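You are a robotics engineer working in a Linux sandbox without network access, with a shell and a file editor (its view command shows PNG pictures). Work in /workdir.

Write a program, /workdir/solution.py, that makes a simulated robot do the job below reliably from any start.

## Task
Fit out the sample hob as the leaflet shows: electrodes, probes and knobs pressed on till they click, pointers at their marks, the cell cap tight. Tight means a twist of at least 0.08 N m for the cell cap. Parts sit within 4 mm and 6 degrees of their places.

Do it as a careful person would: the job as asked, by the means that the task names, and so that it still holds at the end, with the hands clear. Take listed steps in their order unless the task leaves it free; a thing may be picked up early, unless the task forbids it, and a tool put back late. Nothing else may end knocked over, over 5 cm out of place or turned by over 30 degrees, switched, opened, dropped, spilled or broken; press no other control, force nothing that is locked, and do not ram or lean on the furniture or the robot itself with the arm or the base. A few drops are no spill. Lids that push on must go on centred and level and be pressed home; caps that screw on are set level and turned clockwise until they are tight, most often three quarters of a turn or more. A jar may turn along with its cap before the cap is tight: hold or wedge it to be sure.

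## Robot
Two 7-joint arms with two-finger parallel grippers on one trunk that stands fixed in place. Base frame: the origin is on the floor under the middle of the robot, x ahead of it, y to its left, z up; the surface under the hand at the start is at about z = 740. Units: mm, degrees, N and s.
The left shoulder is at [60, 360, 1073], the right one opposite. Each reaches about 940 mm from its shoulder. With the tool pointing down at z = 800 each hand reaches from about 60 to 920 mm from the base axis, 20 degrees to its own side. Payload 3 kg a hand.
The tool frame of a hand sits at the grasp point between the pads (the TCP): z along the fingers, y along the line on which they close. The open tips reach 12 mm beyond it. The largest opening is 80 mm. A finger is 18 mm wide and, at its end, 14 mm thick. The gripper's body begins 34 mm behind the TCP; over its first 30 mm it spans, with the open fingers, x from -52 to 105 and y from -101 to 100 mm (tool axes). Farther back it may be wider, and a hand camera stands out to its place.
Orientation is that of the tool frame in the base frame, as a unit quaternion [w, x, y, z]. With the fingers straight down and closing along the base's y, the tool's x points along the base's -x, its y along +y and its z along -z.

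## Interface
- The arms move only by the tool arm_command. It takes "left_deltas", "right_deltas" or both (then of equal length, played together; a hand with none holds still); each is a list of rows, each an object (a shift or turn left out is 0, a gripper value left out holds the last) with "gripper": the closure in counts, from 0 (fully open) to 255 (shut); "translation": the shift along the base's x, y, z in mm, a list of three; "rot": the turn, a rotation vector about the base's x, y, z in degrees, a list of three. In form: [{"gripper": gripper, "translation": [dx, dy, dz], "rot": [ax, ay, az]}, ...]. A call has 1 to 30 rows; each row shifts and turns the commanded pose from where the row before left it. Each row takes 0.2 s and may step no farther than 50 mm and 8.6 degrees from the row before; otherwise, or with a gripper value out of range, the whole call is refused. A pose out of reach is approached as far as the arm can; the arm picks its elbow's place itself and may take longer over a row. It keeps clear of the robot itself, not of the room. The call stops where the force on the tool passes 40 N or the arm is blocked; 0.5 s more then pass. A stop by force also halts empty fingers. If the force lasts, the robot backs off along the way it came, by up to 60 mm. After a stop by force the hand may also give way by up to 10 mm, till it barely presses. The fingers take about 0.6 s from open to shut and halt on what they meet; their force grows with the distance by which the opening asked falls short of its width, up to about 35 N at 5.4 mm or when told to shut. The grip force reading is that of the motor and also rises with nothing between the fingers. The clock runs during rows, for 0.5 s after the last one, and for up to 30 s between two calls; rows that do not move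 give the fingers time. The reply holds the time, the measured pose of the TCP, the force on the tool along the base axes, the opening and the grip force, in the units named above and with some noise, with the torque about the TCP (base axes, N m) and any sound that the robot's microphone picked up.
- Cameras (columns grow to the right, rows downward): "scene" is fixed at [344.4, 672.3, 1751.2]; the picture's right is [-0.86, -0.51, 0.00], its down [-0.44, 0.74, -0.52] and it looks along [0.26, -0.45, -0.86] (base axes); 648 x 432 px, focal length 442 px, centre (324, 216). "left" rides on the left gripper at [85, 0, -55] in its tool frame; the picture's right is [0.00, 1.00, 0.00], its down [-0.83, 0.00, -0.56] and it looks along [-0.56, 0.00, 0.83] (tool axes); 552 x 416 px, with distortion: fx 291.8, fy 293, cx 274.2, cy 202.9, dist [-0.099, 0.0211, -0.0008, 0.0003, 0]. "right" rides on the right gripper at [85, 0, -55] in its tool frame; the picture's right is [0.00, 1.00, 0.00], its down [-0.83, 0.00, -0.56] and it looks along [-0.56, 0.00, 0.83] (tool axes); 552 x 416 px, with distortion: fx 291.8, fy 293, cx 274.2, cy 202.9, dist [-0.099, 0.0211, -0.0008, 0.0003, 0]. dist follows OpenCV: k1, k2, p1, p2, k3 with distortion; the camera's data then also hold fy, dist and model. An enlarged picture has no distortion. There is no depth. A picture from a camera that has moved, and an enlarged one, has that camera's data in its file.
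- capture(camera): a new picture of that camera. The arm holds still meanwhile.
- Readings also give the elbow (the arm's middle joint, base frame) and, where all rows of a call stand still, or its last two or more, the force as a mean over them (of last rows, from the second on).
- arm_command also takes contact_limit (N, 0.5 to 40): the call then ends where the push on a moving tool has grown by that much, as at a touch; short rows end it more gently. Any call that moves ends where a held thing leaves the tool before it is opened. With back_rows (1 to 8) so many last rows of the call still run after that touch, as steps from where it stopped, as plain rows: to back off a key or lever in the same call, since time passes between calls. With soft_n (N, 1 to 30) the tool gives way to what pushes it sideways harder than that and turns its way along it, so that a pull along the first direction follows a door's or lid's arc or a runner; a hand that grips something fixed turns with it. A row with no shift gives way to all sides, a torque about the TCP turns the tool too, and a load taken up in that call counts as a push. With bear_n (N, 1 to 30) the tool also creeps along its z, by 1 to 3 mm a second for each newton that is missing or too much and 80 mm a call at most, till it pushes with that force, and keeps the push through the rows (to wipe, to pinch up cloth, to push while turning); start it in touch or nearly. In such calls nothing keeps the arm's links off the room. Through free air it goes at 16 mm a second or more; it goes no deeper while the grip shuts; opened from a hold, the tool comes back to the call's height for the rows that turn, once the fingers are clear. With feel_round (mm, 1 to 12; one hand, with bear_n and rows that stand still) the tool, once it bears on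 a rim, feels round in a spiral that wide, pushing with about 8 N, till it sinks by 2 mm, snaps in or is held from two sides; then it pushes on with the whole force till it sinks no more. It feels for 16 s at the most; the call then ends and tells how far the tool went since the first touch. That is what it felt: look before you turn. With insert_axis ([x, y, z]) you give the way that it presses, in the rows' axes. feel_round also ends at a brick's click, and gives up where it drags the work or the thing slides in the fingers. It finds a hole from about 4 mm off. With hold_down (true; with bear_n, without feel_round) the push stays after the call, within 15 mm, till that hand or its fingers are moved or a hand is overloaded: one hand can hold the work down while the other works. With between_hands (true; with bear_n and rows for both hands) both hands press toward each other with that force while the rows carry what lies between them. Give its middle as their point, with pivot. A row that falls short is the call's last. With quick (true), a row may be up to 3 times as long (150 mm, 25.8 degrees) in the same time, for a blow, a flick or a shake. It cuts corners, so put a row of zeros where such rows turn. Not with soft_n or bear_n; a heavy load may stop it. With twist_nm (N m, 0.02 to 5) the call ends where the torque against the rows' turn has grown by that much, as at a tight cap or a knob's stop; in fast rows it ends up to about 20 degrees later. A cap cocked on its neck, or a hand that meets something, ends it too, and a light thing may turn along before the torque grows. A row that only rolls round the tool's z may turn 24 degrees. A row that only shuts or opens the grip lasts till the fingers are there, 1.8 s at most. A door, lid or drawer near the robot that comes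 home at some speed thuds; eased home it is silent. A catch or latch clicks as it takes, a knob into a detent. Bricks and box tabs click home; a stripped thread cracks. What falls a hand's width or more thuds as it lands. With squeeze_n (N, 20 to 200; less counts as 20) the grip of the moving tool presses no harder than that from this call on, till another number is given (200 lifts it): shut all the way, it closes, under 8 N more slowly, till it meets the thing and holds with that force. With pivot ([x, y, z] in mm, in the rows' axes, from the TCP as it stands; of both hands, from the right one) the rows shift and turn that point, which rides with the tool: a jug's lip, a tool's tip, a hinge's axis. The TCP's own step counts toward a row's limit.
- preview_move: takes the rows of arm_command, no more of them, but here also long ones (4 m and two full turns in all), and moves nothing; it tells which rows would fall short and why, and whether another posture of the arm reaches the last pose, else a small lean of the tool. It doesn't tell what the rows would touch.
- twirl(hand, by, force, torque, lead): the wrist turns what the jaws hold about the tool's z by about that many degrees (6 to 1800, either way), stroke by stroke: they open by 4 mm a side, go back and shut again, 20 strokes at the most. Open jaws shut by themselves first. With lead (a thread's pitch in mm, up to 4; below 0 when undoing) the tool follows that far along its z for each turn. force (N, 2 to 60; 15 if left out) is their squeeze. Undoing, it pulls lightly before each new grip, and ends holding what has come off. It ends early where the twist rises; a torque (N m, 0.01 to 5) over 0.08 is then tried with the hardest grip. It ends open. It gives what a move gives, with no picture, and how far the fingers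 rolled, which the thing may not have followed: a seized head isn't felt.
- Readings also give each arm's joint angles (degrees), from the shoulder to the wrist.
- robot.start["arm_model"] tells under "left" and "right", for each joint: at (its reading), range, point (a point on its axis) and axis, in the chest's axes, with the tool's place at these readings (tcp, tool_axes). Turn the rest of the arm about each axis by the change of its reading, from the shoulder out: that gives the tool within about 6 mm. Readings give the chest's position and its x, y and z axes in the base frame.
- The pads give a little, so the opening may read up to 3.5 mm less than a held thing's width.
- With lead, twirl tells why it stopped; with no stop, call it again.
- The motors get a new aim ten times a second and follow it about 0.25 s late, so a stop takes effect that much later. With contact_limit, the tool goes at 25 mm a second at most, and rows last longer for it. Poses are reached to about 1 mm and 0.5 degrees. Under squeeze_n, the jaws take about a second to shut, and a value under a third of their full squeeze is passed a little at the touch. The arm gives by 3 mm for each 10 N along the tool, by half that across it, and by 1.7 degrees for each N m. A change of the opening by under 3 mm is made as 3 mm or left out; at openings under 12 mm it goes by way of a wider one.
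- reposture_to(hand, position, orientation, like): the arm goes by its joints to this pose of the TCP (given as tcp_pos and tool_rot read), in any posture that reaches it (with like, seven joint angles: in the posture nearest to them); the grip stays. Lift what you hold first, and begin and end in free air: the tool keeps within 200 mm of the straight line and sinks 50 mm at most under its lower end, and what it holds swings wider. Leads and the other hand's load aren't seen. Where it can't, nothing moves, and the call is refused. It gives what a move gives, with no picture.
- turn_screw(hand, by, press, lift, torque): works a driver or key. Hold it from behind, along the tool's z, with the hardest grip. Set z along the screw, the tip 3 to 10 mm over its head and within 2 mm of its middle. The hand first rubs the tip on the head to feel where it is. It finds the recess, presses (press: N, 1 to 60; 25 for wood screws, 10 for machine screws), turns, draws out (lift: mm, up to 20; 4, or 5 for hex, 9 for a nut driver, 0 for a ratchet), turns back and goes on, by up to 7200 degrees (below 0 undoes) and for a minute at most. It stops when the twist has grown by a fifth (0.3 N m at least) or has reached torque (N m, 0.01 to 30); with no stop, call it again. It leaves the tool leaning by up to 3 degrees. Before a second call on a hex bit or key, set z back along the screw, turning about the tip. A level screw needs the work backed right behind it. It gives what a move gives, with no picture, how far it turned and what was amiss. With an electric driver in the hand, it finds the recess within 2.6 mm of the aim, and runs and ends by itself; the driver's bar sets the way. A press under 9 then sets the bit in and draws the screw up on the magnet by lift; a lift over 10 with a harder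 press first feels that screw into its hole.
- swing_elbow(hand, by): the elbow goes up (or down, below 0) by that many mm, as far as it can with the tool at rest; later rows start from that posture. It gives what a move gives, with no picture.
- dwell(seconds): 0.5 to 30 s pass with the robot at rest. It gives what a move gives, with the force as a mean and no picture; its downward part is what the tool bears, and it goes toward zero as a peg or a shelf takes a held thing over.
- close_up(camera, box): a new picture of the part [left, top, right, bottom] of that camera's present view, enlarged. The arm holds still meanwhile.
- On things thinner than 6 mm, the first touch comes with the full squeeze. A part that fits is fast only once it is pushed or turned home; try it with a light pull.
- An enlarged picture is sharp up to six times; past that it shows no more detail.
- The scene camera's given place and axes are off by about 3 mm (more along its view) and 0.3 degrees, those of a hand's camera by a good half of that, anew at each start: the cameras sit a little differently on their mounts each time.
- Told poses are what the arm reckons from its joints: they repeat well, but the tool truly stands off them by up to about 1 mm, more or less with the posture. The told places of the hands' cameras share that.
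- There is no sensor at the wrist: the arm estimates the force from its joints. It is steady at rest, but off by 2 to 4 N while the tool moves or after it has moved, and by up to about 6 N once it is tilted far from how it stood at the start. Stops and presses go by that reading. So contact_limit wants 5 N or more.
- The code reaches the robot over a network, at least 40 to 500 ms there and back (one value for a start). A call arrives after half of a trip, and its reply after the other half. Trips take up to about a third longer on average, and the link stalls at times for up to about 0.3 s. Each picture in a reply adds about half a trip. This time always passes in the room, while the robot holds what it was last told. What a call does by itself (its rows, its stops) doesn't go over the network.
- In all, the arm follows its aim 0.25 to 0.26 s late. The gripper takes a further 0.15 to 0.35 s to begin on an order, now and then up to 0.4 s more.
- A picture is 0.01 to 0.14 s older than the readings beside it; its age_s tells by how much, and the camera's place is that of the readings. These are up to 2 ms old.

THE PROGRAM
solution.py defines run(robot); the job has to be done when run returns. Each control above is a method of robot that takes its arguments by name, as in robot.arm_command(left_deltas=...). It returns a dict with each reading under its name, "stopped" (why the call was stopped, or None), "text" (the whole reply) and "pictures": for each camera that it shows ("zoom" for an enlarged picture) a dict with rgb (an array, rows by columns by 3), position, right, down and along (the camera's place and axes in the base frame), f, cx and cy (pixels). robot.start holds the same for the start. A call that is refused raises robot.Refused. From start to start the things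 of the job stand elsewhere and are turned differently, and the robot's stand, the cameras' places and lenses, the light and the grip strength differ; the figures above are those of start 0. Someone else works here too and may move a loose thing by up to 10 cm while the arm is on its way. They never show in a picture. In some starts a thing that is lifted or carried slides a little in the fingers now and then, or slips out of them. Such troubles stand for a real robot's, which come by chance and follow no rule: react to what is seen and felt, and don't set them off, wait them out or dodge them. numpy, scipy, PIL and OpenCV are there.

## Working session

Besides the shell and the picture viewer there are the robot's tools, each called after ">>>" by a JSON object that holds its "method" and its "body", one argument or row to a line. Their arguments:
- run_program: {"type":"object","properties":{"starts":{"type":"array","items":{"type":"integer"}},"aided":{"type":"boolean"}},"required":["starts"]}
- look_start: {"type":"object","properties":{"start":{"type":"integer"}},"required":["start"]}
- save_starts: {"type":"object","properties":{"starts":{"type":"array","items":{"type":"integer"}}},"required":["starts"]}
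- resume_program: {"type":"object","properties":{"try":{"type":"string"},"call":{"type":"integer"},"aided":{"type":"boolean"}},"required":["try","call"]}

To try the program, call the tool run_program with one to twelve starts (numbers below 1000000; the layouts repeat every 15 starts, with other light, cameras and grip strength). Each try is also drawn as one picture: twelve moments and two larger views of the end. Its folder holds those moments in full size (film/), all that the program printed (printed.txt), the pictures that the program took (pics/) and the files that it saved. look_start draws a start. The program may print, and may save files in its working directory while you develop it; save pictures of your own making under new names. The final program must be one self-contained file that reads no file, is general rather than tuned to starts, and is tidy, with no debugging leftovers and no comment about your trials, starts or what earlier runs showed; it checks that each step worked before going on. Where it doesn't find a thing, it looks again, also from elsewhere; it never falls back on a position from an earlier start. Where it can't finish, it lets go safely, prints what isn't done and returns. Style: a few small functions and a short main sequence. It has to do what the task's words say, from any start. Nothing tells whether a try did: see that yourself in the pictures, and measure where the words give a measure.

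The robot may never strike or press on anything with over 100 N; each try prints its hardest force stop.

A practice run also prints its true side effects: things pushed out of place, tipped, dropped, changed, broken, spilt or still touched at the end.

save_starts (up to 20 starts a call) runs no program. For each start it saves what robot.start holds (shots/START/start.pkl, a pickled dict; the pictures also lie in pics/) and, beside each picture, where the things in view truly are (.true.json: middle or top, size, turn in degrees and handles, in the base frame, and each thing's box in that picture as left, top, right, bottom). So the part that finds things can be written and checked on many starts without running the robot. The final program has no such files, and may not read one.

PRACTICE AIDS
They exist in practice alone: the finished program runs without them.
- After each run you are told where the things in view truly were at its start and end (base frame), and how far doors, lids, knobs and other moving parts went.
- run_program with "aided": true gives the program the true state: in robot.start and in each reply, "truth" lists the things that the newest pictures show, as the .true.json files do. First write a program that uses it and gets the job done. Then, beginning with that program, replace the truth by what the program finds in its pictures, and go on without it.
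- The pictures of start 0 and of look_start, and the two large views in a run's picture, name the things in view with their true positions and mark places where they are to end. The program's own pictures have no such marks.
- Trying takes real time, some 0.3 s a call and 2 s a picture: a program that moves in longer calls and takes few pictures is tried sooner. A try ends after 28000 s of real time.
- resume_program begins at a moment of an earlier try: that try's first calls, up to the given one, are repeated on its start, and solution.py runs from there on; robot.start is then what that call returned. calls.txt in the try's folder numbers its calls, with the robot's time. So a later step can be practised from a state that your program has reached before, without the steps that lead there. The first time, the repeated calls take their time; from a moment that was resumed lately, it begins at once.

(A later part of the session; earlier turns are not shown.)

>>> {"method": "run_program", "body": {
  "starts": [3,12,13],
  "aided": true
}}

```text
start 3: the program ran to its end; ended at 486 s after 319 calls; force stops 0; side effects: none; picture: runs/014_start3/film.png
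truly, at the start (base frame, mm): drip pan middle [623.0, 443.0, 747.0], turned -100.0 degrees; burner crown middle [902.0, 621.0, 753.0], turned -60.0 degrees; flame ring middle [689.0, 623.0, 746.0], turned -82.0 degrees; centre cap middle [599.0, 277.0, 748.0], turned -100.0 degrees; pan support middle [821.0, 427.0, 769.0], turned -89.0 degrees; knob seal middle [569.0, 588.0, 743.0], turned -78.0 degrees; drip pan middle [624.0, -245.0, 747.0], turned -100.0 degrees; burner crown middle [874.0, -424.0, 753.0], turned -78.0 degrees; flame ring middle [704.0, -410.0, 746.0], turned -109.0 degrees; centre cap middle [602.0, -60.0, 748.0], turned -72.0 degrees; pan support middle [845.0, -232.0, 769.0], turned -91.0 degrees; knob seal middle [587.0, -375.0, 743.0], turned -54.0 degrees; igniter cell middle [588.0, 100.0, 769.0], turned -90.0 degrees; burner electrode middle [588.0, 195.0, 767.0], turned -90.0 degrees; flame probe middle [588.0, 150.0, 767.0], turned -90.0 degrees; pointer knob middle [595.0, 328.0, 751.0], turned -90.0 degrees
truly, at the end (base frame, mm): drip pan middle [809.0, 221.0, 805.0], turned -101.0 degrees; burner crown middle [810.0, 222.0, 816.0], turned -61.0 degrees; flame ring middle [809.0, 216.0, 833.0], turned -94.0 degrees; centre cap middle [808.0, 220.0, 834.0], turned -85.0 degrees; pan support middle [805.0, 204.0, 837.0], turned -85.0 degrees; knob seal middle [686.0, 174.0, 817.0], turned -107.0 degrees; drip pan middle [810.0, -23.0, 805.0], turned -101.0 degrees; burner crown middle [811.0, -22.0, 816.0], turned -78.0 degrees; flame ring middle [811.0, -23.0, 828.0], turned -111.0 degrees; centre cap middle [810.0, -23.0, 828.0], turned -72.0 degrees; pan support middle [789.0, -80.0, 845.0], turned -125.0 degrees; knob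 seal middle [685.0, 24.0, 801.0], turned -56.0 degrees; igniter cell middle [685.0, 100.0, 797.0], turned -90.0 degrees; pointer knob middle [722.0, 145.0, 816.0], turned -73.0 degrees; burner electrode middle [832.0, -16.0, 823.0], turned -106.0 degrees; flame probe middle [789.0, -22.0, 822.0], turned -76.0 degrees

start 12: the program ran to its end; ended at 19 s after 9 calls; force stops 0; side effects: none; picture: runs/014_start12/film.png
truly, at the start (base frame, mm): drip pan middle [645.0, 430.0, 747.0], turned -90.0 degrees; burner crown middle [868.0, 605.0, 753.0], turned -95.0 degrees; flame ring middle [695.0, 620.0, 746.0], turned -109.0 degrees; centre cap middle [565.0, 259.0, 748.0], turned -75.0 degrees; pan support middle [819.0, 429.0, 769.0], turned -86.0 degrees; knob seal middle [571.0, 560.0, 743.0], turned -84.0 degrees; drip pan middle [645.0, -230.0, 747.0], turned -90.0 degrees; burner crown middle [835.0, -404.0, 753.0], turned -113.0 degrees; flame ring middle [709.0, -376.0, 746.0], turned -102.0 degrees; centre cap middle [604.0, -76.0, 748.0], turned -106.0 degrees; pan support middle [870.0, -230.0, 769.0], turned -79.0 degrees; knob seal middle [580.0, -408.0, 743.0], turned -96.0 degrees; igniter cell middle [588.0, 100.0, 769.0], turned -90.0 degrees; burner electrode middle [588.0, 195.0, 767.0], turned -90.0 degrees; flame probe middle [588.0, 150.0, 767.0], turned -90.0 degrees; pointer knob middle [583.0, 315.0, 751.0], turned -90.0 degrees
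truly, at the end (base frame, mm): drip pan middle [645.0, 430.0, 747.0], turned -90.0 degrees; burner crown middle [868.0, 605.0, 753.0], turned -95.0 degrees; flame ring middle [695.0, 620.0, 746.0], turned -109.0 degrees; centre cap middle [565.0, 259.0, 748.0], turned -75.0 degrees; pan support middle [819.0, 429.0, 769.0], turned -86.0 degrees; knob seal middle [571.0, 560.0, 743.0], turned -84.0 degrees; drip pan middle [645.0, -230.0, 747.0], turned -90.0 degrees; burner crown middle [835.0, -404.0, 753.0], turned -113.0 degrees; flame ring middle [709.0, -376.0, 746.0], turned -102.0 degrees; centre cap middle [604.0, -76.0, 748.0], turned -106.0 degrees; pan support middle [870.0, -230.0, 769.0], turned -79.0 degrees; knob seal middle [580.0, -408.0, 743.0], turned -96.0 degrees; igniter cell middle [588.0, 100.0, 769.0], turned -90.0 degrees; burner electrode middle [588.0, 195.0, 767.0], turned -90.0 degrees; flame probe middle [588.0, 150.0, 767.0], turned -90.0 degrees; pointer knob middle [583.0, 315.0, 751.0], turned -90.0 degrees
CRASH

start 13: the program ran to its end; ended at 500 s after 278 calls; force stops 0; side effects: none; picture: runs/014_start13/film.png
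truly, at the start (base frame, mm): drip pan middle [645.0, 430.0, 747.0], turned -90.0 degrees; burner crown middle [871.0, 607.0, 753.0], turned -93.0 degrees; flame ring middle [695.0, 577.0, 746.0], turned -86.0 degrees; centre cap middle [604.0, 261.0, 748.0], turned -91.0 degrees; pan support middle [817.0, 428.0, 769.0], turned -95.0 degrees; knob seal middle [582.0, 565.0, 743.0], turned -71.0 degrees; drip pan middle [677.0, -235.0, 747.0], turned -90.0 degrees; burner crown middle [851.0, -417.0, 753.0], turned -74.0 degrees; flame ring middle [707.0, -381.0, 746.0], turned -84.0 degrees; centre cap middle [587.0, -70.0, 748.0], turned -101.0 degrees; pan support middle [868.0, -240.0, 769.0], turned -87.0 degrees; knob seal middle [563.0, -404.0, 743.0], turned -94.0 degrees; igniter cell middle [588.0, 100.0, 769.0], turned -90.0 degrees; burner electrode middle [588.0, 195.0, 767.0], turned -90.0 degrees; flame probe middle [588.0, 150.0, 767.0], turned -90.0 degrees; pointer knob middle [612.0, 310.0, 751.0], turned -90.0 degrees
truly, at the end (base frame, mm): drip pan middle [810.0, 222.0, 805.0], turned -93.0 degrees; burner crown middle [810.0, 222.0, 816.0], turned -92.0 degrees; flame ring middle [810.0, 221.0, 828.0], turned -87.0 degrees; centre cap middle [811.0, 222.0, 828.0], turned -91.0 degrees; pan support middle [811.0, 221.0, 827.0], turned -90.0 degrees; knob seal middle [582.0, 566.0, 743.0], turned -68.0 degrees; drip pan middle [677.0, -235.0, 747.0], turned -90.0 degrees; burner crown middle [851.0, -417.0, 753.0], turned -74.0 degrees; flame ring middle [707.0, -381.0, 746.0], turned -84.0 degrees; centre cap middle [587.0, -70.0, 748.0], turned -101.0 degrees; pan support middle [868.0, -240.0, 769.0], turned -87.0 degrees; knob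 seal middle [563.0, -404.0, 743.0], turned -94.0 degrees; burner electrode middle [832.0, 222.0, 822.0], turned -91.0 degrees; flame probe middle [588.0, 150.0, 767.0], turned -90.0 degrees; pointer knob middle [685.0, 175.0, 817.0], turned -89.0 degrees; burner electrode middle [588.0, 5.0, 767.0], turned -90.0 degrees
```

```bash
cd /workdir; cut -c1-170 runs/014_start3/log.txt | grep -v END; echo; tail -8 runs/014_start12/log.txt | cut -c1-150
```

```text
39s c18 p6 FIT burner [810.9 -21.1 798.1] [0.2, -1.16, -5.09, 0.5, 0.2, -0.04] 0.61
41s c20 p7 FIT shaft [685.7  25.9 798.1] [0.0, 0.0, 0.0, 0.0, 0.0, 0.0] 0.59
59s c29 p10 FIT burner [810.4 222.8 798.5] [0.16, 1.57, 0.83, 0.05, 0.03, 0.2] 0.65
61s c31 p11 FIT shaft [685.4 175.7 798.5] [0.0, 0.0, 0.0, 0.0, 0.0, 0.0] 0.77
61s c31 p11 FIT neck [685.5 100.5 798.5] [0.0, 0.0, 0.0, 0.0, 0.0, 0.0] 0.62
61s c31 p11 CAP [938.5 314.2 740. ] inf
76s c39 p13 CAP [937.9 315.1 740. ] inf
76s c39 p13 PUSH 38.8 [917.4 287.2 798.4 180.   24.    0. ]
83s c43 p14 CAP [941.  342.6 740. ] inf
83s c43 p14 PUSH 24.69 [919.5 314.6 797.6 180.   26.    0. ]
88s c46 p15 CAP [944.  370.5 740. ] 36.97
96s c49 p16 HELD cell (left hand) [ 0.9  0.6 -0. ] [ 0.5 -0.4  0. ] 0.9
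98s c50 p16 DOWN cell (left hand) 0.2
111s c58 p19 PLAN flame probe (left hand) [921.8 377.9 740.5] 0 68.58 20 180 6 0 0
116s c61 p19 SETBACK flame probe (left hand) the grip on the flame probe (left hand) is 0 mm wide
122s c67 p22 PLAN electrode (left hand) [588.6 195.9 746. ] 0 3.0 0 180 0 0 0
130s c73 p23 HELD electrode (left hand) [1.1 1.2 0.6] [1.6 0.  0. ] 0.62
132s c74 p23 DOWN electrode (left hand) 5.8 9.9
134s c75 p23 NO CLICK
138s c79 p24 SEAT electrode (left hand) [0.  0.4 0.7] [-0.  -0.3  0. ] 0.66
146s c82 p25 PLAN flame probe (right hand) [588.4  50.8 746. ] 0 8.58 10 180 0 345 0
157s c88 p26 HELD flame probe (right hand) [-2.5  0.1  1.5] [-0.7  0.5  0. ] 0.32
158s c89 p26 DOWN flame probe (right hand) 4.1 9.9
160s c90 p26   ! heard: snap
164s c94 p27 SEAT flame probe (right hand) [-0.9  0.6 -2.2] [1.3 2.6 0. ] 0.73
167s c96 p28 PLAN electrode (right hand) [589.    5.5 746. ] 0 9.67 20 180 0 0 0
175s c102 p29 HELD electrode (right hand) [-2.2 -0.6 -1.6] [-1.8  1.9  0. ] 0.57
176s c103 p29 DOWN electrode (right hand) 1.1 9.9
178s c104 p29 NO CLICK
182s c108 p30 SEAT electrode (right hand) [-0.  -0.2  1.6] [0.  1.2 0. ] 0.79
185s c110 p31 PLAN centre cap (right hand) [603.2 -58.7 740. ] 0 12.67 20 180 0 30 29.92
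194s c116 p32 HELD centre cap (right hand) [ 0.6 -0.2  0.4] [0.3 0.  0. ] 0.85
196s c117 p32 DOWN centre cap (right hand) 0.2 26.9
200s c121 p33 SEAT centre cap (right hand) [ 0.9 -0.5  0.5] [0.  0.1 0. ] 0.83
203s c123 p34 PLAN drip pan (right hand) [ 625.4 -244.3  740. ] 0 3.0 0 180 0 255 254.92
211s c129 p35 HELD drip pan (right hand) [ 0.7 -0.3 -0.6] [-1.4  0.6  0. ] 0.69
214s c130 p35 DOWN drip pan (right hand) 0.3 3.7
218s c134 p36 SEAT drip pan (right hand) [ 0.2 -1.4  0.8] [0.2 0.2 0. ] 0.64
226s c137 p37 PLAN centre cap (left hand) [599.6 278.1 740. ] 0 31.5 25 0 0 315 329.92
235s c143 p38 HELD centre cap (left hand) [-0.9  0.4  0.9] [-0.2 -0.3  0. ] 0.98
237s c144 p38 DOWN centre cap (left hand) 11.4 27.2
241s c148 p39 SEAT centre cap (left hand) [-2.2 -3.4  2.2] [-1.1 -3.2  0. ] 0.26
244s c150 p40 PLAN drip pan (left hand) [623.2 444.2 740. ] 0 3.0 0 0 0 240 239.92
252s c156 p41 HELD drip pan (left hand) [-0.1 -0.7 -0.8] [-0.9  0.7  0. ] 0.76
256s c157 p41 DOWN drip pan (left hand) 0.7 4.4
260s c161 p42 SEAT drip pan (left hand) [-0.1  0.3  0.1] [ 0.1 -0.2  0. ] 0.7
265s c163 p43 PLAN crown (left hand) [901.4 622.5 740. ] 0 23.72 45 180 0 15 14.92
274s c169 p44 HELD crown (left hand) [1.7 0.5 1.3] [-0.3 -0.   0. ] 0.76
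277s c170 p44 DOWN crown (left hand) 5.8 64.3
280s c174 p45 SEAT crown (left hand) [-0.1  0.8  0.4] [-0.1  0.2  0. ] 0.8
287s c177 p46 PLAN crown (right hand) [ 875.5 -422.7  740. ] 0 5.0 15 180 0 345 344.92
296s c183 p47 HELD crown (right hand) [1.  0.4 1.2] [0.2 0.  0. ] 0.68
299s c184 p47 DOWN crown (right hand) -0.1 64.9
303s c188 p48 SEAT crown (right hand) [ 0.1 -0.4  0.5] [0.1 0.2 0. ] 0.74
306s c190 p49 PLAN flame ring (right hand) [ 705.4 -409.2  740. ] 0 20.69 0 180 0 240 239.92
316s c196 p50 HELD flame ring (right hand) [ 1.8 -0.6  0.4] [-0.4  0.4  0. ] 0.8
318s c197 p50 DOWN flame ring (right hand) 2.0 10.9
321s c201 p51 SEAT flame ring (right hand) [ 0.2 -1.  -0.2] [0.5 0.2 0. ] 0.72
327s c204 p52 PLAN flame ring (left hand) [688.5 625.3 740. ] 0 11.25 0 180 0 285 269.92
336s c210 p53 HELD flame ring (left hand) [-0.  -0.5  0.5] [-0.3 -0.1  0. ] 0.82
338s c211 p53 DOWN flame ring (left hand) 5.8 11.9
342s c215 p54 SEAT flame ring (left hand) [-1.3 -4.3  4.1] [ 6.  -1.3  0. ] 0.78
344s c217 p55 PLAN pan support (left hand) [820.9 429.  740. ] -44.46 0.01 0 180 0 225.54 224.92
352s c223 p56 HELD pan support (left hand) [-1.7 -0.5 -2.8] [-0.   0.1  0. ] 0.34
354s c224 p56 DOWN pan support (left hand) 32.1 5.4
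358s c228 p57 SEAT pan support (left hand) [ 1.8  0.7 -1. ] [-4.3  6.8  0. ] 0.71
365s c231 p58 PLAN pan support (right hand) [ 845.8 -230.2  740. ] 43.35 0.03 0 0 0 223.35 224.92
373s c236 p58   ! stopped in row 10 (right hand): the held thing left the tool; the commanded pose is now the measured one
373s c236 p58 SETBACK pan support (right hand) stopped in row 10 (right hand): the held thing left the tool; the commanded pose is now the measured one
383s c243 p61 PLAN cell (left hand) [588.3 100.  744. ] 0 0.0 0 180 0 45 45
390s c249 p62 HELD cell (left hand) [0.8 3.2 0.8] [0.8 1.4 0. ] 0.99
393s c250 p62 DOWN cell (left hand) -0.7 12.9
397s c254 p63 SEAT cell (left hand) [-1.2 -1.  -1.1] [-1.1  0.6  0. ] 0.75
400s c256 p64 PLAN cell cap (left hand) [943.8 370.5 740. ] 0 39.46 40 180 0 15 15
403s c258 p64 SETBACK cell cap (left hand) the fingers met something above the cell cap (left hand)
409s c264 p67 PLAN knob seal (left hand) [568.7 589.8 740. ] 0 0.0 0 180 0 15 14.92
418s c270 p68 HELD knob seal (left hand) [-4.6 -1.2 -3.7] [-4.3  4.6  0. ] 0.64
420s c271 p68 DOWN knob seal (left hand) 19.6 38.8
423s c275 p69 SEAT knob seal (left hand) [-4.9  0.3 -4.9] [-0.7  4.5  0. ] 0.12
428s c278 p70 PLAN knob seal (right hand) [ 588.3 -373.8  740. ] 0 0.0 0 180 0 225 224.92
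437s c284 p71 HELD knob seal (right hand) [ 6.9  6.  -7.2] [ 3.3 -7.6  0. ] 0.52
439s c285 p71 DOWN knob seal (right hand) 20.2 40.8
442s c289 p72 SEAT knob seal (right hand) [-0.1 -1.1  0.4] [ 0.  -0.3  0. ] 0.54
444s c291 p73 PLAN knob (right hand) [ 611.  -121.1  740. ] -8.31 0.17 0 0 0 36.69 44.92
453s c297 p74 HELD knob (right hand) [-0.5 -0.9  0.3] [0.1 0.2 0. ] 0.91
455s c298 p74 DOWN knob (right hand) 0.8 35.4
457s c299 p74 NO CLICK
461s c303 p75 SEAT knob (right hand) [0.2 0.3 0.6] [-0. -0.  0.] 0.83
467s c306 p76 PLAN knob (left hand) [594.7 329.1 740. ] 0.28 0.01 0 180 0 15.28 14.92
475s c312 p77 HELD knob (left hand) [2.8 1.7 0.8] [ 1.4 -1.8  0. ] 0.93
477s c313 p77 DOWN knob (left hand) 26.3 35.0
480s c314 p77 NO CLICK
484s c318 p78 SEAT knob (left hand) [1.7 0.6 3.6] [ 2.9 -2.9  0. ] 0.27

  File "solution.py", line 789, in survey
    bench.hob = hob = find_hob(middle)
                      ~~~~~~~~^^^^^^^^
  File "solution.py", line 684, in find_hob
    raise Setback("can't see the hob")
<run_path>.Setback: can't see the hob

19s c9 p3 END [('drip pan', [645.0, 430.0, 747.0], -90.0, 0), ('burner crown', [868.0, 605.0, 753.0], -95.0, 0), ('flame ring', [695.0, 620.0, 746.0],
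```

```bash
cd /workdir && cut -c1-150 runs/014_start13/log.txt | grep -v 'END\|PLAN'
```

```text
41s c18 p6 FIT burner [809.2 -23.5 797.8] [1.27, -0.83, 2.48, 0.1, -0.02, -0.08] 0.64
43s c20 p7 FIT shaft [683.9  23.6 797.8] [0.0, 0.0, 0.0, 0.0, 0.0, 0.0] 0.64
62s c29 p10 FIT burner [810.5 221.9 798. ] [-0.27, -0.3, 2.74, 0.06, -0.11, -0.04] 0.65
64s c31 p11 FIT shaft [684.8 175.2 798. ] [0.0, 0.0, 0.0, 0.0, 0.0, 0.0] 0.77
64s c31 p11 FIT neck [685.1 100.1 798. ] [0.0, 0.0, 0.0, 0.0, 0.0, 0.0] 0.63
64s c31 p11 CAP [946.8 402.6 740. ] 44.23
107s c55 p23 SETBACK flame probe (left hand) can't pin down the flame probe (left hand)
120s c63 p25 HELD electrode (left hand) [ 0.8  1.3 -0.1] [2.  0.3 0. ] 0.56
121s c64 p25 DOWN electrode (left hand) 6.2 9.8
123s c65 p25   ! heard: snap
129s c69 p26 SEAT electrode (left hand) [-2.7  1.1 -2.4] [1.1 1.9 0. ] 0.59
145s c77 p27   ! right hand out of reach, approached as far as the arm can: row 6 (row 6: joint 1 at its end (1 is at the shoulder); short by 20.0 mm 
145s c78 p28 HELD flame probe (right hand) [-4.2 -1.8  0.5] [1.  1.3 0. ] 0.51
146s c79 p28 DOWN flame probe (right hand) 40.9 9.8
152s c80 p28   ! right hand out of reach, approached as far as the arm can: row 24 (row 24: joint 1 at its end (1 is at the shoulder); short by 3.0 mm
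152s c80 p28 NO CLICK
156s c84 p29 SEAT flame probe (right hand) [  0.   -0.5 -16.8] [-2.1  0.3  0. ] 0.77
163s c88 p30 SETBACK electrode (right hand) the fingers met something above the electrode (right hand)
172s c96 p33 SETBACK centre cap (right hand) the fingers met something above the centre cap (right hand)
181s c104 p36 SETBACK drip pan (right hand) the fingers met something above the drip pan (right hand)
201s c117 p40 HELD centre cap (left hand) [1.5 0.9 0.2] [ 0.3 -0.2  0. ] 0.85
203s c118 p40 DOWN centre cap (left hand) 9.3 26.8
207s c122 p41 SEAT centre cap (left hand) [ 0.6  0.1 -0.2] [-0.5 -0.2  0. ] 0.97
219s c130 p43 HELD drip pan (left hand) [-2.6  0.5 -4.2] [0.3 0.8 0. ] 0.42
222s c131 p43 DOWN drip pan (left hand) 14.3 1.8
226s c135 p44 SEAT drip pan (left hand) [0.5 0.8 0. ] [ 0.1 -0.2  0. ] 0.66
238s c143 p46 HELD crown (left hand) [1.4 0.1 0.2] [-0.2 -0.   0. ] 0.75
241s c144 p46 DOWN crown (left hand) 4.0 64.8
245s c148 p47 SEAT crown (left hand) [ 0.5  0.9 -0. ] [-0.  -0.2  0. ] 0.82
254s c153 p48 SETBACK crown (right hand) the fingers met something above the crown (right hand)
262s c161 p51 SETBACK flame ring (right hand) the fingers met something above the flame ring (right hand)
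280s c174 p55 HELD flame ring (left hand) [ 0.3  0.9 -0.3] [0.2 0.1 0. ] 0.8
282s c175 p55 DOWN flame ring (left hand) 1.5 10.0
286s c179 p56 SEAT flame ring (left hand) [-0.1 -0.3 -0.5] [-0.2  0.1  0. ] 0.82
298s c187 p58 HELD pan support (left hand) [2.5 4.2 0.1] [-2.3  0.5  0. ] 0.63
301s c188 p58 DOWN pan support (left hand) -0.1 5.6
305s c192 p59 SEAT pan support (left hand) [-1.4  0.2 -1.3] [-0.3 -2.7  0. ] 0.65
315s c197 p60 SETBACK pan support (right hand) the fingers met something above the pan support (right hand)
332s c210 p64 HELD cell (left hand) [-0.1  0.9 -0.4] [0.4 0.6 0. ] 0.95
336s c211 p64 DOWN cell (left hand) -0.2 12.6
339s c215 p65 SEAT cell (left hand) [-1.1 -1.7 -1.5] [-1.3  0.3  0. ] 0.8
353s c223 p67 HELD cell cap (left hand) [1.3 0.7 0.1] [-0.1 -0.   0. ] 0.85
355s c224 p67 DOWN cell cap (left hand) 0.6 31.2
359s c228 p68 SEAT cell cap (left hand) [ 1.5  0.5 -4.8] [ 0.2 -2.   0. ] 0.92
411s c232 p68   ! fingers rolled: 720.0
411s c232 p68   ! strokes: 5
411s c232 p68 TWIRL [ 685.   100.   831.8 -180.     0.2    0. ] None
438s c233 p68   ! fingers rolled: 167.0
438s c233 p68   ! strokes: 3
438s c233 p68   ! stopped: the twist at the wrist rose to the torque asked for
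438s c233 p68 TWIRL [ 684.6  100.   830.2 -128.7    0.7   -0.3] the twist at the wrist rose to the torque asked for
440s c236 p69 SEAT cell cap (left hand) [-0.1 -0.1 -9.8] [ 0.1 -0.2  0. ] 0.72
449s c241 p70 SETBACK knob seal (left hand) the grip on the knob seal (left hand) is 35 mm wide
460s c250 p73 SETBACK knob seal (right hand) the fingers met something above the knob seal (right hand)
470s c258 p76 SETBACK knob (right hand) the fingers met something above the knob (right hand)
488s c271 p80 HELD knob (left hand) [-0.1 -0.3  0. ] [ 0.2 -0.1  0. ] 0.93
490s c272 p80 DOWN knob (left hand) 10.8 35.2
492s c273 p80   ! heard: snap
497s c277 p81 SEAT knob (left hand) [ 0.1  0.  -0.6] [0.2 0.2 0. ] 0.89
```

```bash
cd /workdir && ls && wc -l src/* && cat build.sh && cat src/a_head.py src/b_vision.py
```

```text
__pycache__
build.sh
dev.py
lib0.py
lib1.py
m.png
m1.py
m2.png
m2.py
m3.png
m3.py
m4.py
m5.py
m6.py
m7.py
meas.py
mock.py
montage.py
opt.py
pics
runs
shots
solution.py
src
start0
sub.py
t1.py
t2.py
t3.py
tab.py
  114 src/a_head.py
  190 src/b_vision.py
  117 src/c_arm.py
  236 src/d_bench.py
  162 src/e_find.py
  208 src/f_job.py
   40 src/z_dev.py
 1067 total
#!/bin/bash
cd /workdir
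if [ "$1" = final ]; then cat src/[a-f]_*.py | grep -v '^ *note(' > solution.py; else cat src/[a-f]_*.py src/z_dev.py > solution.py; fi
python -m py_compile solution.py && wc -l solution.py
"""Fits out the sample hob, step by step in the order of its leaflet.

Lengths are in mm and angles in degrees.  A hand pose is the array (x, y, z, yaw, lean x,
lean y); its lean points the way that the fingertips stand off the vertical.  The place of
a thing is the middle of its foot.
"""
from contextlib import suppress
from dataclasses import dataclass, field
from itertools import chain, product

import cv2
import numpy as np
from scipy.ndimage import map_coordinates
from scipy.optimize import least_squares
from scipy.spatial.transform import Rotation


class Setback(Exception):
    """A step didn't go as planned."""


# ------------------------------------------------------------------ geometry

def polar(radius, angle, z=0.0):
    a = np.radians(angle)
    return np.stack(np.broadcast_arrays(radius * np.cos(a), radius * np.sin(a), z), -1)


def bearing(vector):
    return np.degrees(np.arctan2(vector[1], vector[0]))


def wrap(angle, period=360):
    return (angle + period / 2) % period - period / 2


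def grid(*axes):
    return np.stack(np.meshgrid(*axes, indexing="ij"), -1).reshape(-1, len(axes)).astype(float)


def span(half, step):
    return np.arange(-(half // step), half // step + 1) * step


def rotation(vector):
    return Rotation.from_rotvec(vector, degrees=True).as_matrix()


def axes_of(pose):
    return rotation([pose[5], -pose[4], 0]) @ rotation([0, 0, pose[3]]) @ np.diag([-1, 1, -1])


def pose_at(point, heading=0, tilt=0, spin=0, tool_point=(0, 0, 0)):
    """The pose that has tool_point at point and leans by tilt towards heading."""
    pose = np.r_[point, heading + spin, polar(tilt, heading)[:2]].astype(float)
    pose[:3] -= axes_of(pose) @ tool_point
    return pose


def shifted(pose, by):
    return pose + np.r_[by, 0, 0, 0]


def raised(pose, by):
    return shifted(pose, (0, 0, by))


# ------------------------------------------------------------------ the hob and its parts

@dataclass(eq=False)
class Shape:
    """A turned shape; its profile of (radius, height) runs anticlockwise."""
    name: str
    colour: str
    profile: list
    marks: list = ()
    mark_colour: str = ""
    period: int = 0

    def __post_init__(self):
        self.profile = np.array(self.profile, float)
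        self.radius, self.height = self.profile.max(0)
        self.bore = self.profile[:, 0].min()
        section = np.zeros((int(self.height * 4) + 3, int(self.radius * 4) + 3), np.uint8)
        cv2.fillPoly(section, [np.int32(self.profile * 4 + .5)], 1)
        self.section = cv2.erode(section, np.ones((3, 3), np.uint8)) > 0
        self.tops = (section * np.arange(len(section))[:, None]).max(0) / 4

    def contains(self, points):
        r = np.minimum(np.hypot(points[..., 0], points[..., 1]) * 4 + .5, len(self.tops) - 1)
        z = np.clip(points[..., 2] * 4 + .5, -1, len(self.section) - 1)
        return self.section[np.floor(z).astype(int), r.astype(int)]


ROD = [(0, 0), (2.5, 0), (2.5, 9), (5.5, 9), (5.5, 36.3), (0, 36.3)]
PROBE = Shape("flame probe", "copper", ROD)
ELECTRODE = Shape("electrode", "light", ROD)
CENTRE_CAP = Shape("centre cap", "gold", [(0, 0), (14, 0), (14, 15), (13, 16), (0, 16)])
PAN = Shape("drip pan", "light", [(40, 0), (70, 0), (70, 14), (67.2, 14), (67.2, 3), (40, 3)])
CROWN = Shape("crown", "light", [(29.3, 0), (33, 0), (33, 7), (44, 7), (44, 19), (33, 19),
                                 (33, 26), (29.3, 26)])
RING = Shape("flame ring", "gold", [(34, 0), (45, 0), (45, 13), (34, 13)])
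SUPPORT = Shape("pan support", "dark", [(72, 0), (78, 0), (78, 12), (72, 12)],
                [(r, 58) for r in (49, 56, 63, 70, 75)], "dark", 90)
CELL = Shape("cell", "copper", [(0, 0), (7, 0), (7, 48), (0, 48)])
CELL_CAP = Shape("cell cap", "red", [(0, 0), (16, 0), (16, 26), (15, 27), (0, 27)])
SEAL = Shape("knob seal", "light", [(4.7, 0), (22, 0), (22, 6), (4.7, 6)])
KNOB = Shape("knob", "dark", [(0, 0), (18, 0), (18, 21), (16, 23), (0, 23)],
             [(r, 23) for r in (10, 12, 14, 16)], "warm", 360)
BURNER = Shape("burner", "dark", [(0, 0), (39, 0), (39, 12), (34, 12), (34, .3), (9, .3),
                                  (9, 33), (8, 34), (0, 34)])
NECK = Shape("neck", "dark", [(7.6, 0), (11.5, 0), (11.5, 12), (7.6, 12)])
HOLDER = Shape("holder", "light", [(0, 0), (12, 0), (12, 16), (0, 16)])
SHAFT = Shape("shaft", "gold", [(0, 0), (4, 0), (4, 20), (3, 21), (0, 21)])


# ------------------------------------------------------------------ vision

CAMERA_AT = np.array([85, 0, -55.])
CAMERA_AXES = np.array([[0, 1, 0], [-.827, 0, -.562], [-.562, 0, .827]])
MAT_TINT = np.array([.51, 1, .79])


class View:
    """A picture of a hand's camera, with the hand's pose and opening at that moment."""

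    def __init__(self, picture, pose, opening, mount, mat=None):
        self.pose, self.opening = pose, opening
        self.rgb = cv2.GaussianBlur(np.float32(picture["rgb"]), (0, 0), 1) + 2
        u, _, vt = np.linalg.svd([picture["right"], picture["down"], picture["along"]])
        self.told = u @ vt, np.array(picture["position"], float)
        self.focal = np.array([picture["f"], picture.get("fy", picture["f"])])
        self.centre = np.array([picture["cx"], picture["cy"]]) - .5
        self.distortion = picture.get("dist", [0] * 5)
        self.mount(mount)
        red, green, blue = self.rgb.transpose(2, 0, 1)
        greens = self.rgb[(green > 1.5 * red) & (green > blue) & (green > 50)]
        self.mat = np.median(greens, 0) if mat is None or len(greens) > .1 * red.size else mat

    def mount(self, error):
        """Corrects the camera's told place and axes by a shift and a turn."""
        axes, place = self.told
        self.axes, self.eye = rotation(error[3:]) @ axes, place + error[:3] @ axes

    def project(self, points):
        q = (points - self.eye) @ self.axes.T
        x, y = (np.clip(q[..., i] / np.maximum(q[..., 2], 1), -1.3, 1.3) for i in (0, 1))
        k1, k2, p1, p2, _ = self.distortion
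        r2 = x * x + y * y
        gain = 1 + r2 * (k1 + r2 * k2) + 2 * (p1 * y + p2 * x)
        return np.stack([x * gain + p2 * r2, y * gain + p1 * r2], -1) * self.focal + self.centre

    def sample(self, image, points):
        """The values of image where points show, and 0 outside it."""
        uv = np.float32(self.project(points))
        rows = uv.reshape(-1, uv.shape[-2], 2)
        parts = [cv2.remap(image, rows[i:i + 30000], None, cv2.INTER_LINEAR)
                 for i in range(0, len(rows), 30000)]
        return np.concatenate(parts).reshape(uv.shape[:-1] + image.shape[2:])

    def colour(self, name):
        """Which pixels have that colour, with the green mat as the reference."""
        red, green, blue = np.log(self.rgb / self.mat * MAT_TINT).transpose(2, 0, 1)
        warmth, yellow = red - green, green - blue
        plain = (warmth > -.36) & (warmth < .25) & (yellow < .3)
        return np.float32({
            "light": plain & (green > -.4),
            "dark": (warmth > -.5) & (warmth < .3) & (green < -.45),
            "gold": (warmth > -.15) & (warmth < .45) & (yellow > .4),
            "copper": (warmth > .25) & (yellow > .15),
            "red": (warmth > .6) & (yellow < .3),
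            "warm": warmth > .4,
            "mat": warmth < -.4}[name])

    def behind_fingers(self, points):
        x, y, z = np.moveaxis((points - self.pose[:3]) @ axes_of(self.pose), -1, 0)
        gap = abs(y) - self.opening / 2
        return (abs(x) < 11) & (gap > -1) & (gap < 17 - np.minimum(z, 0)) & (z < 14)


def colour_pattern(shape):
    """Rings of points on a shape's top, which have its colour, and beside it, which haven't."""
    turn = np.arange(0, 360, 15)
    radii = shape.bore + (shape.radius - shape.bore) * np.array([.3, .5, .7])
    on = np.vstack([polar(r, turn, shape.tops[int(r * 4)]) for r in radii])
    margin = 3 + .4 * shape.height
    radii = [r for r in (shape.radius + margin, shape.bore - margin) if r > 0]
    return on, np.vstack([polar(r, turn, shape.height / 2) for r in radii])


def match_colour(view, colour, pattern, places):
    """How well a pattern's points show that colour, and lack it, at each of the places."""
    image = cv2.GaussianBlur(view.colour(colour), (0, 0), 1)
    on, off = (view.sample(image, places[:, None] + points).mean(1) for points in pattern)
    return on * (1 - off)


def peak(scores, places, within):
    """The middle of the highest hill of scores, and its height."""
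    near = np.linalg.norm(places - places[scores.argmax()], axis=1) < within
    weights = near * np.maximum(scores - .9 * scores.max(), 0) + 1e-12
    return weights @ places / weights.sum(), scores.max()


def mark_angle(view, shape, place):
    """The way that a shape's pointer or arms point."""
    angles = np.arange(0, shape.period, .5)
    turns = angles[:, None] + np.arange(0, 360, shape.period)
    points = np.hstack([polar(r, turns, z) for r, z in shape.marks]) + place
    share = view.sample(view.colour(shape.mark_colour), points).mean(1)
    if share.max() < .4:
        raise Setback(f"can't see how the {shape.name} is turned")
    weights = np.maximum(share - .7 * share.max(), 0)
    return bearing(weights @ polar(1, angles * 360 / shape.period)) * shape.period / 360


def visible_rims(view, shape, place, axes):
    """Points on those edges of a shape that show in a view, and their directions."""
    turn = np.arange(0, 360, 5)
    rims = shape.profile[shape.profile[:, 0] > 0]
    points = np.vstack([polar(r, turn, z) for r, z in rims])
    along = np.tile(polar(1, turn + 90), (len(rims), 1))
    sight = (view.eye - place) @ axes - points
    sight /= np.linalg.norm(sight, axis=1, keepdims=True)
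    rays = points[:, None] + np.geomspace(1, 70, 40)[:, None] * sight[:, None]
    hidden = shape.contains(rays) | view.behind_fingers(place + rays @ axes.T)
    uv = view.project(place + points @ axes.T)
    shown = ~hidden.any(1) & (uv > 4).all(1) & (uv < np.subtract(view.rgb.shape[1::-1], 5)).all(1)
    return points[shown], along[shown]


def image_normals(view, points, along):
    step = view.project(points + .01 * along) - view.project(points)
    return step[:, ::-1] * [1, -1] / np.linalg.norm(step, axis=1, keepdims=True)


def pixel_size(view, place):
    return (place - view.eye) @ view.axes[2] / view.focal[0]


def match_edges(view, shape, places, blur, axes=np.eye(3)):
    """How well a shape's edges agree with the picture's, at each of the places."""
    middle = places.mean(0)
    points, along = (a @ axes.T for a in visible_rims(view, shape, middle, axes))
    if len(points) < 12:
        return np.zeros(len(places))
    nx, ny = image_normals(view, middle + points, along).T
    gy, gx = np.gradient(np.log(view.rgb + 20), axis=(0, 1))
    doubled = np.stack([(gx * gx - gy * gy).sum(2), (2 * gx * gy).sum(2)], -1)
    doubled /= np.linalg.norm(doubled, axis=2, keepdims=True) + .02 ** 2
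    doubled = cv2.GaussianBlur(doubled, (0, 0), blur / pixel_size(view, middle))
    seen = view.sample(doubled, places[:, None] + points)
    return (seen[..., 0] * (nx * nx - ny * ny) + seen[..., 1] * 2 * nx * ny).mean(1)


def nearest_edges(view, shape, place, axes, within):
    """Pairs a shape's edge points with the picture's edges next to them."""
    points, along = visible_rims(view, shape, place, axes)
    world = place + points @ axes.T
    normals = image_normals(view, world, along @ axes.T)
    offsets = span(max(2.5, within / pixel_size(view, place)), .25)
    uv = view.project(world)[:, None] + offsets[:, None] * normals[:, None]
    shades = np.stack([map_coordinates(plane, [uv[..., 1], uv[..., 0]], order=1, mode="nearest")
                       for plane in np.log(view.rgb + 20).transpose(2, 0, 1)], -1)
    slopes = cv2.blur(np.linalg.norm(np.gradient(shades, .25, axis=1), axis=2), (5, 1))
    best, rows = slopes.argmax(1), np.arange(len(points))
    weights = np.clip(slopes[rows, best] / .04 - .25, 0, 1) * (best > 1) * (best < len(offsets) - 2)
    return points, uv[rows, best], normals, weights


@dataclass
class Fit:
    place: np.ndarray
    axes: np.ndarray
    mount: np.ndarray
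    quality: float

    @property
    def tilt(self):
        return np.degrees(np.arccos(min(1, self.axes[2, 2])))


def fit_shape(views, shape, place, freedom, within=1.5):
    """Fits a shape to the edges in views.  Freedom tells how far off its x, y and z, its
    two tilts and, if it goes on, the six numbers of the camera's mount may be."""
    def unpack(x):
        values = np.r_[x * freedom, np.zeros(6)]
        for view in views if len(freedom) > 5 else ():
            view.mount(values[5:11])
        return place + values[:3], rotation([*values[3:5], 0]), values[5:11]

    def misses(x):
        at, axes, _ = unpack(x)
        return np.concatenate([((view.project(at + points @ axes.T) - uv) * normals).sum(1)
                               for view, (points, uv, normals, _) in zip(views, pairs)])

    x = np.zeros(len(freedom))
    for reach in within * np.array([1, .7, .45, .3, .3]):
        pairs = [nearest_edges(view, shape, *unpack(x)[:2], reach) for view in views]
        weights = np.concatenate([pair[3] for pair in pairs])
        x = least_squares(lambda x: np.r_[misses(x) * weights, x], x, loss="cauchy",
                          f_scale=.8, max_nfev=12).x
    agree = (abs(misses(x)) < 1.2) & (weights > .1)
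    return Fit(*unpack(x), agree.sum() / max(len(agree), 20))
```

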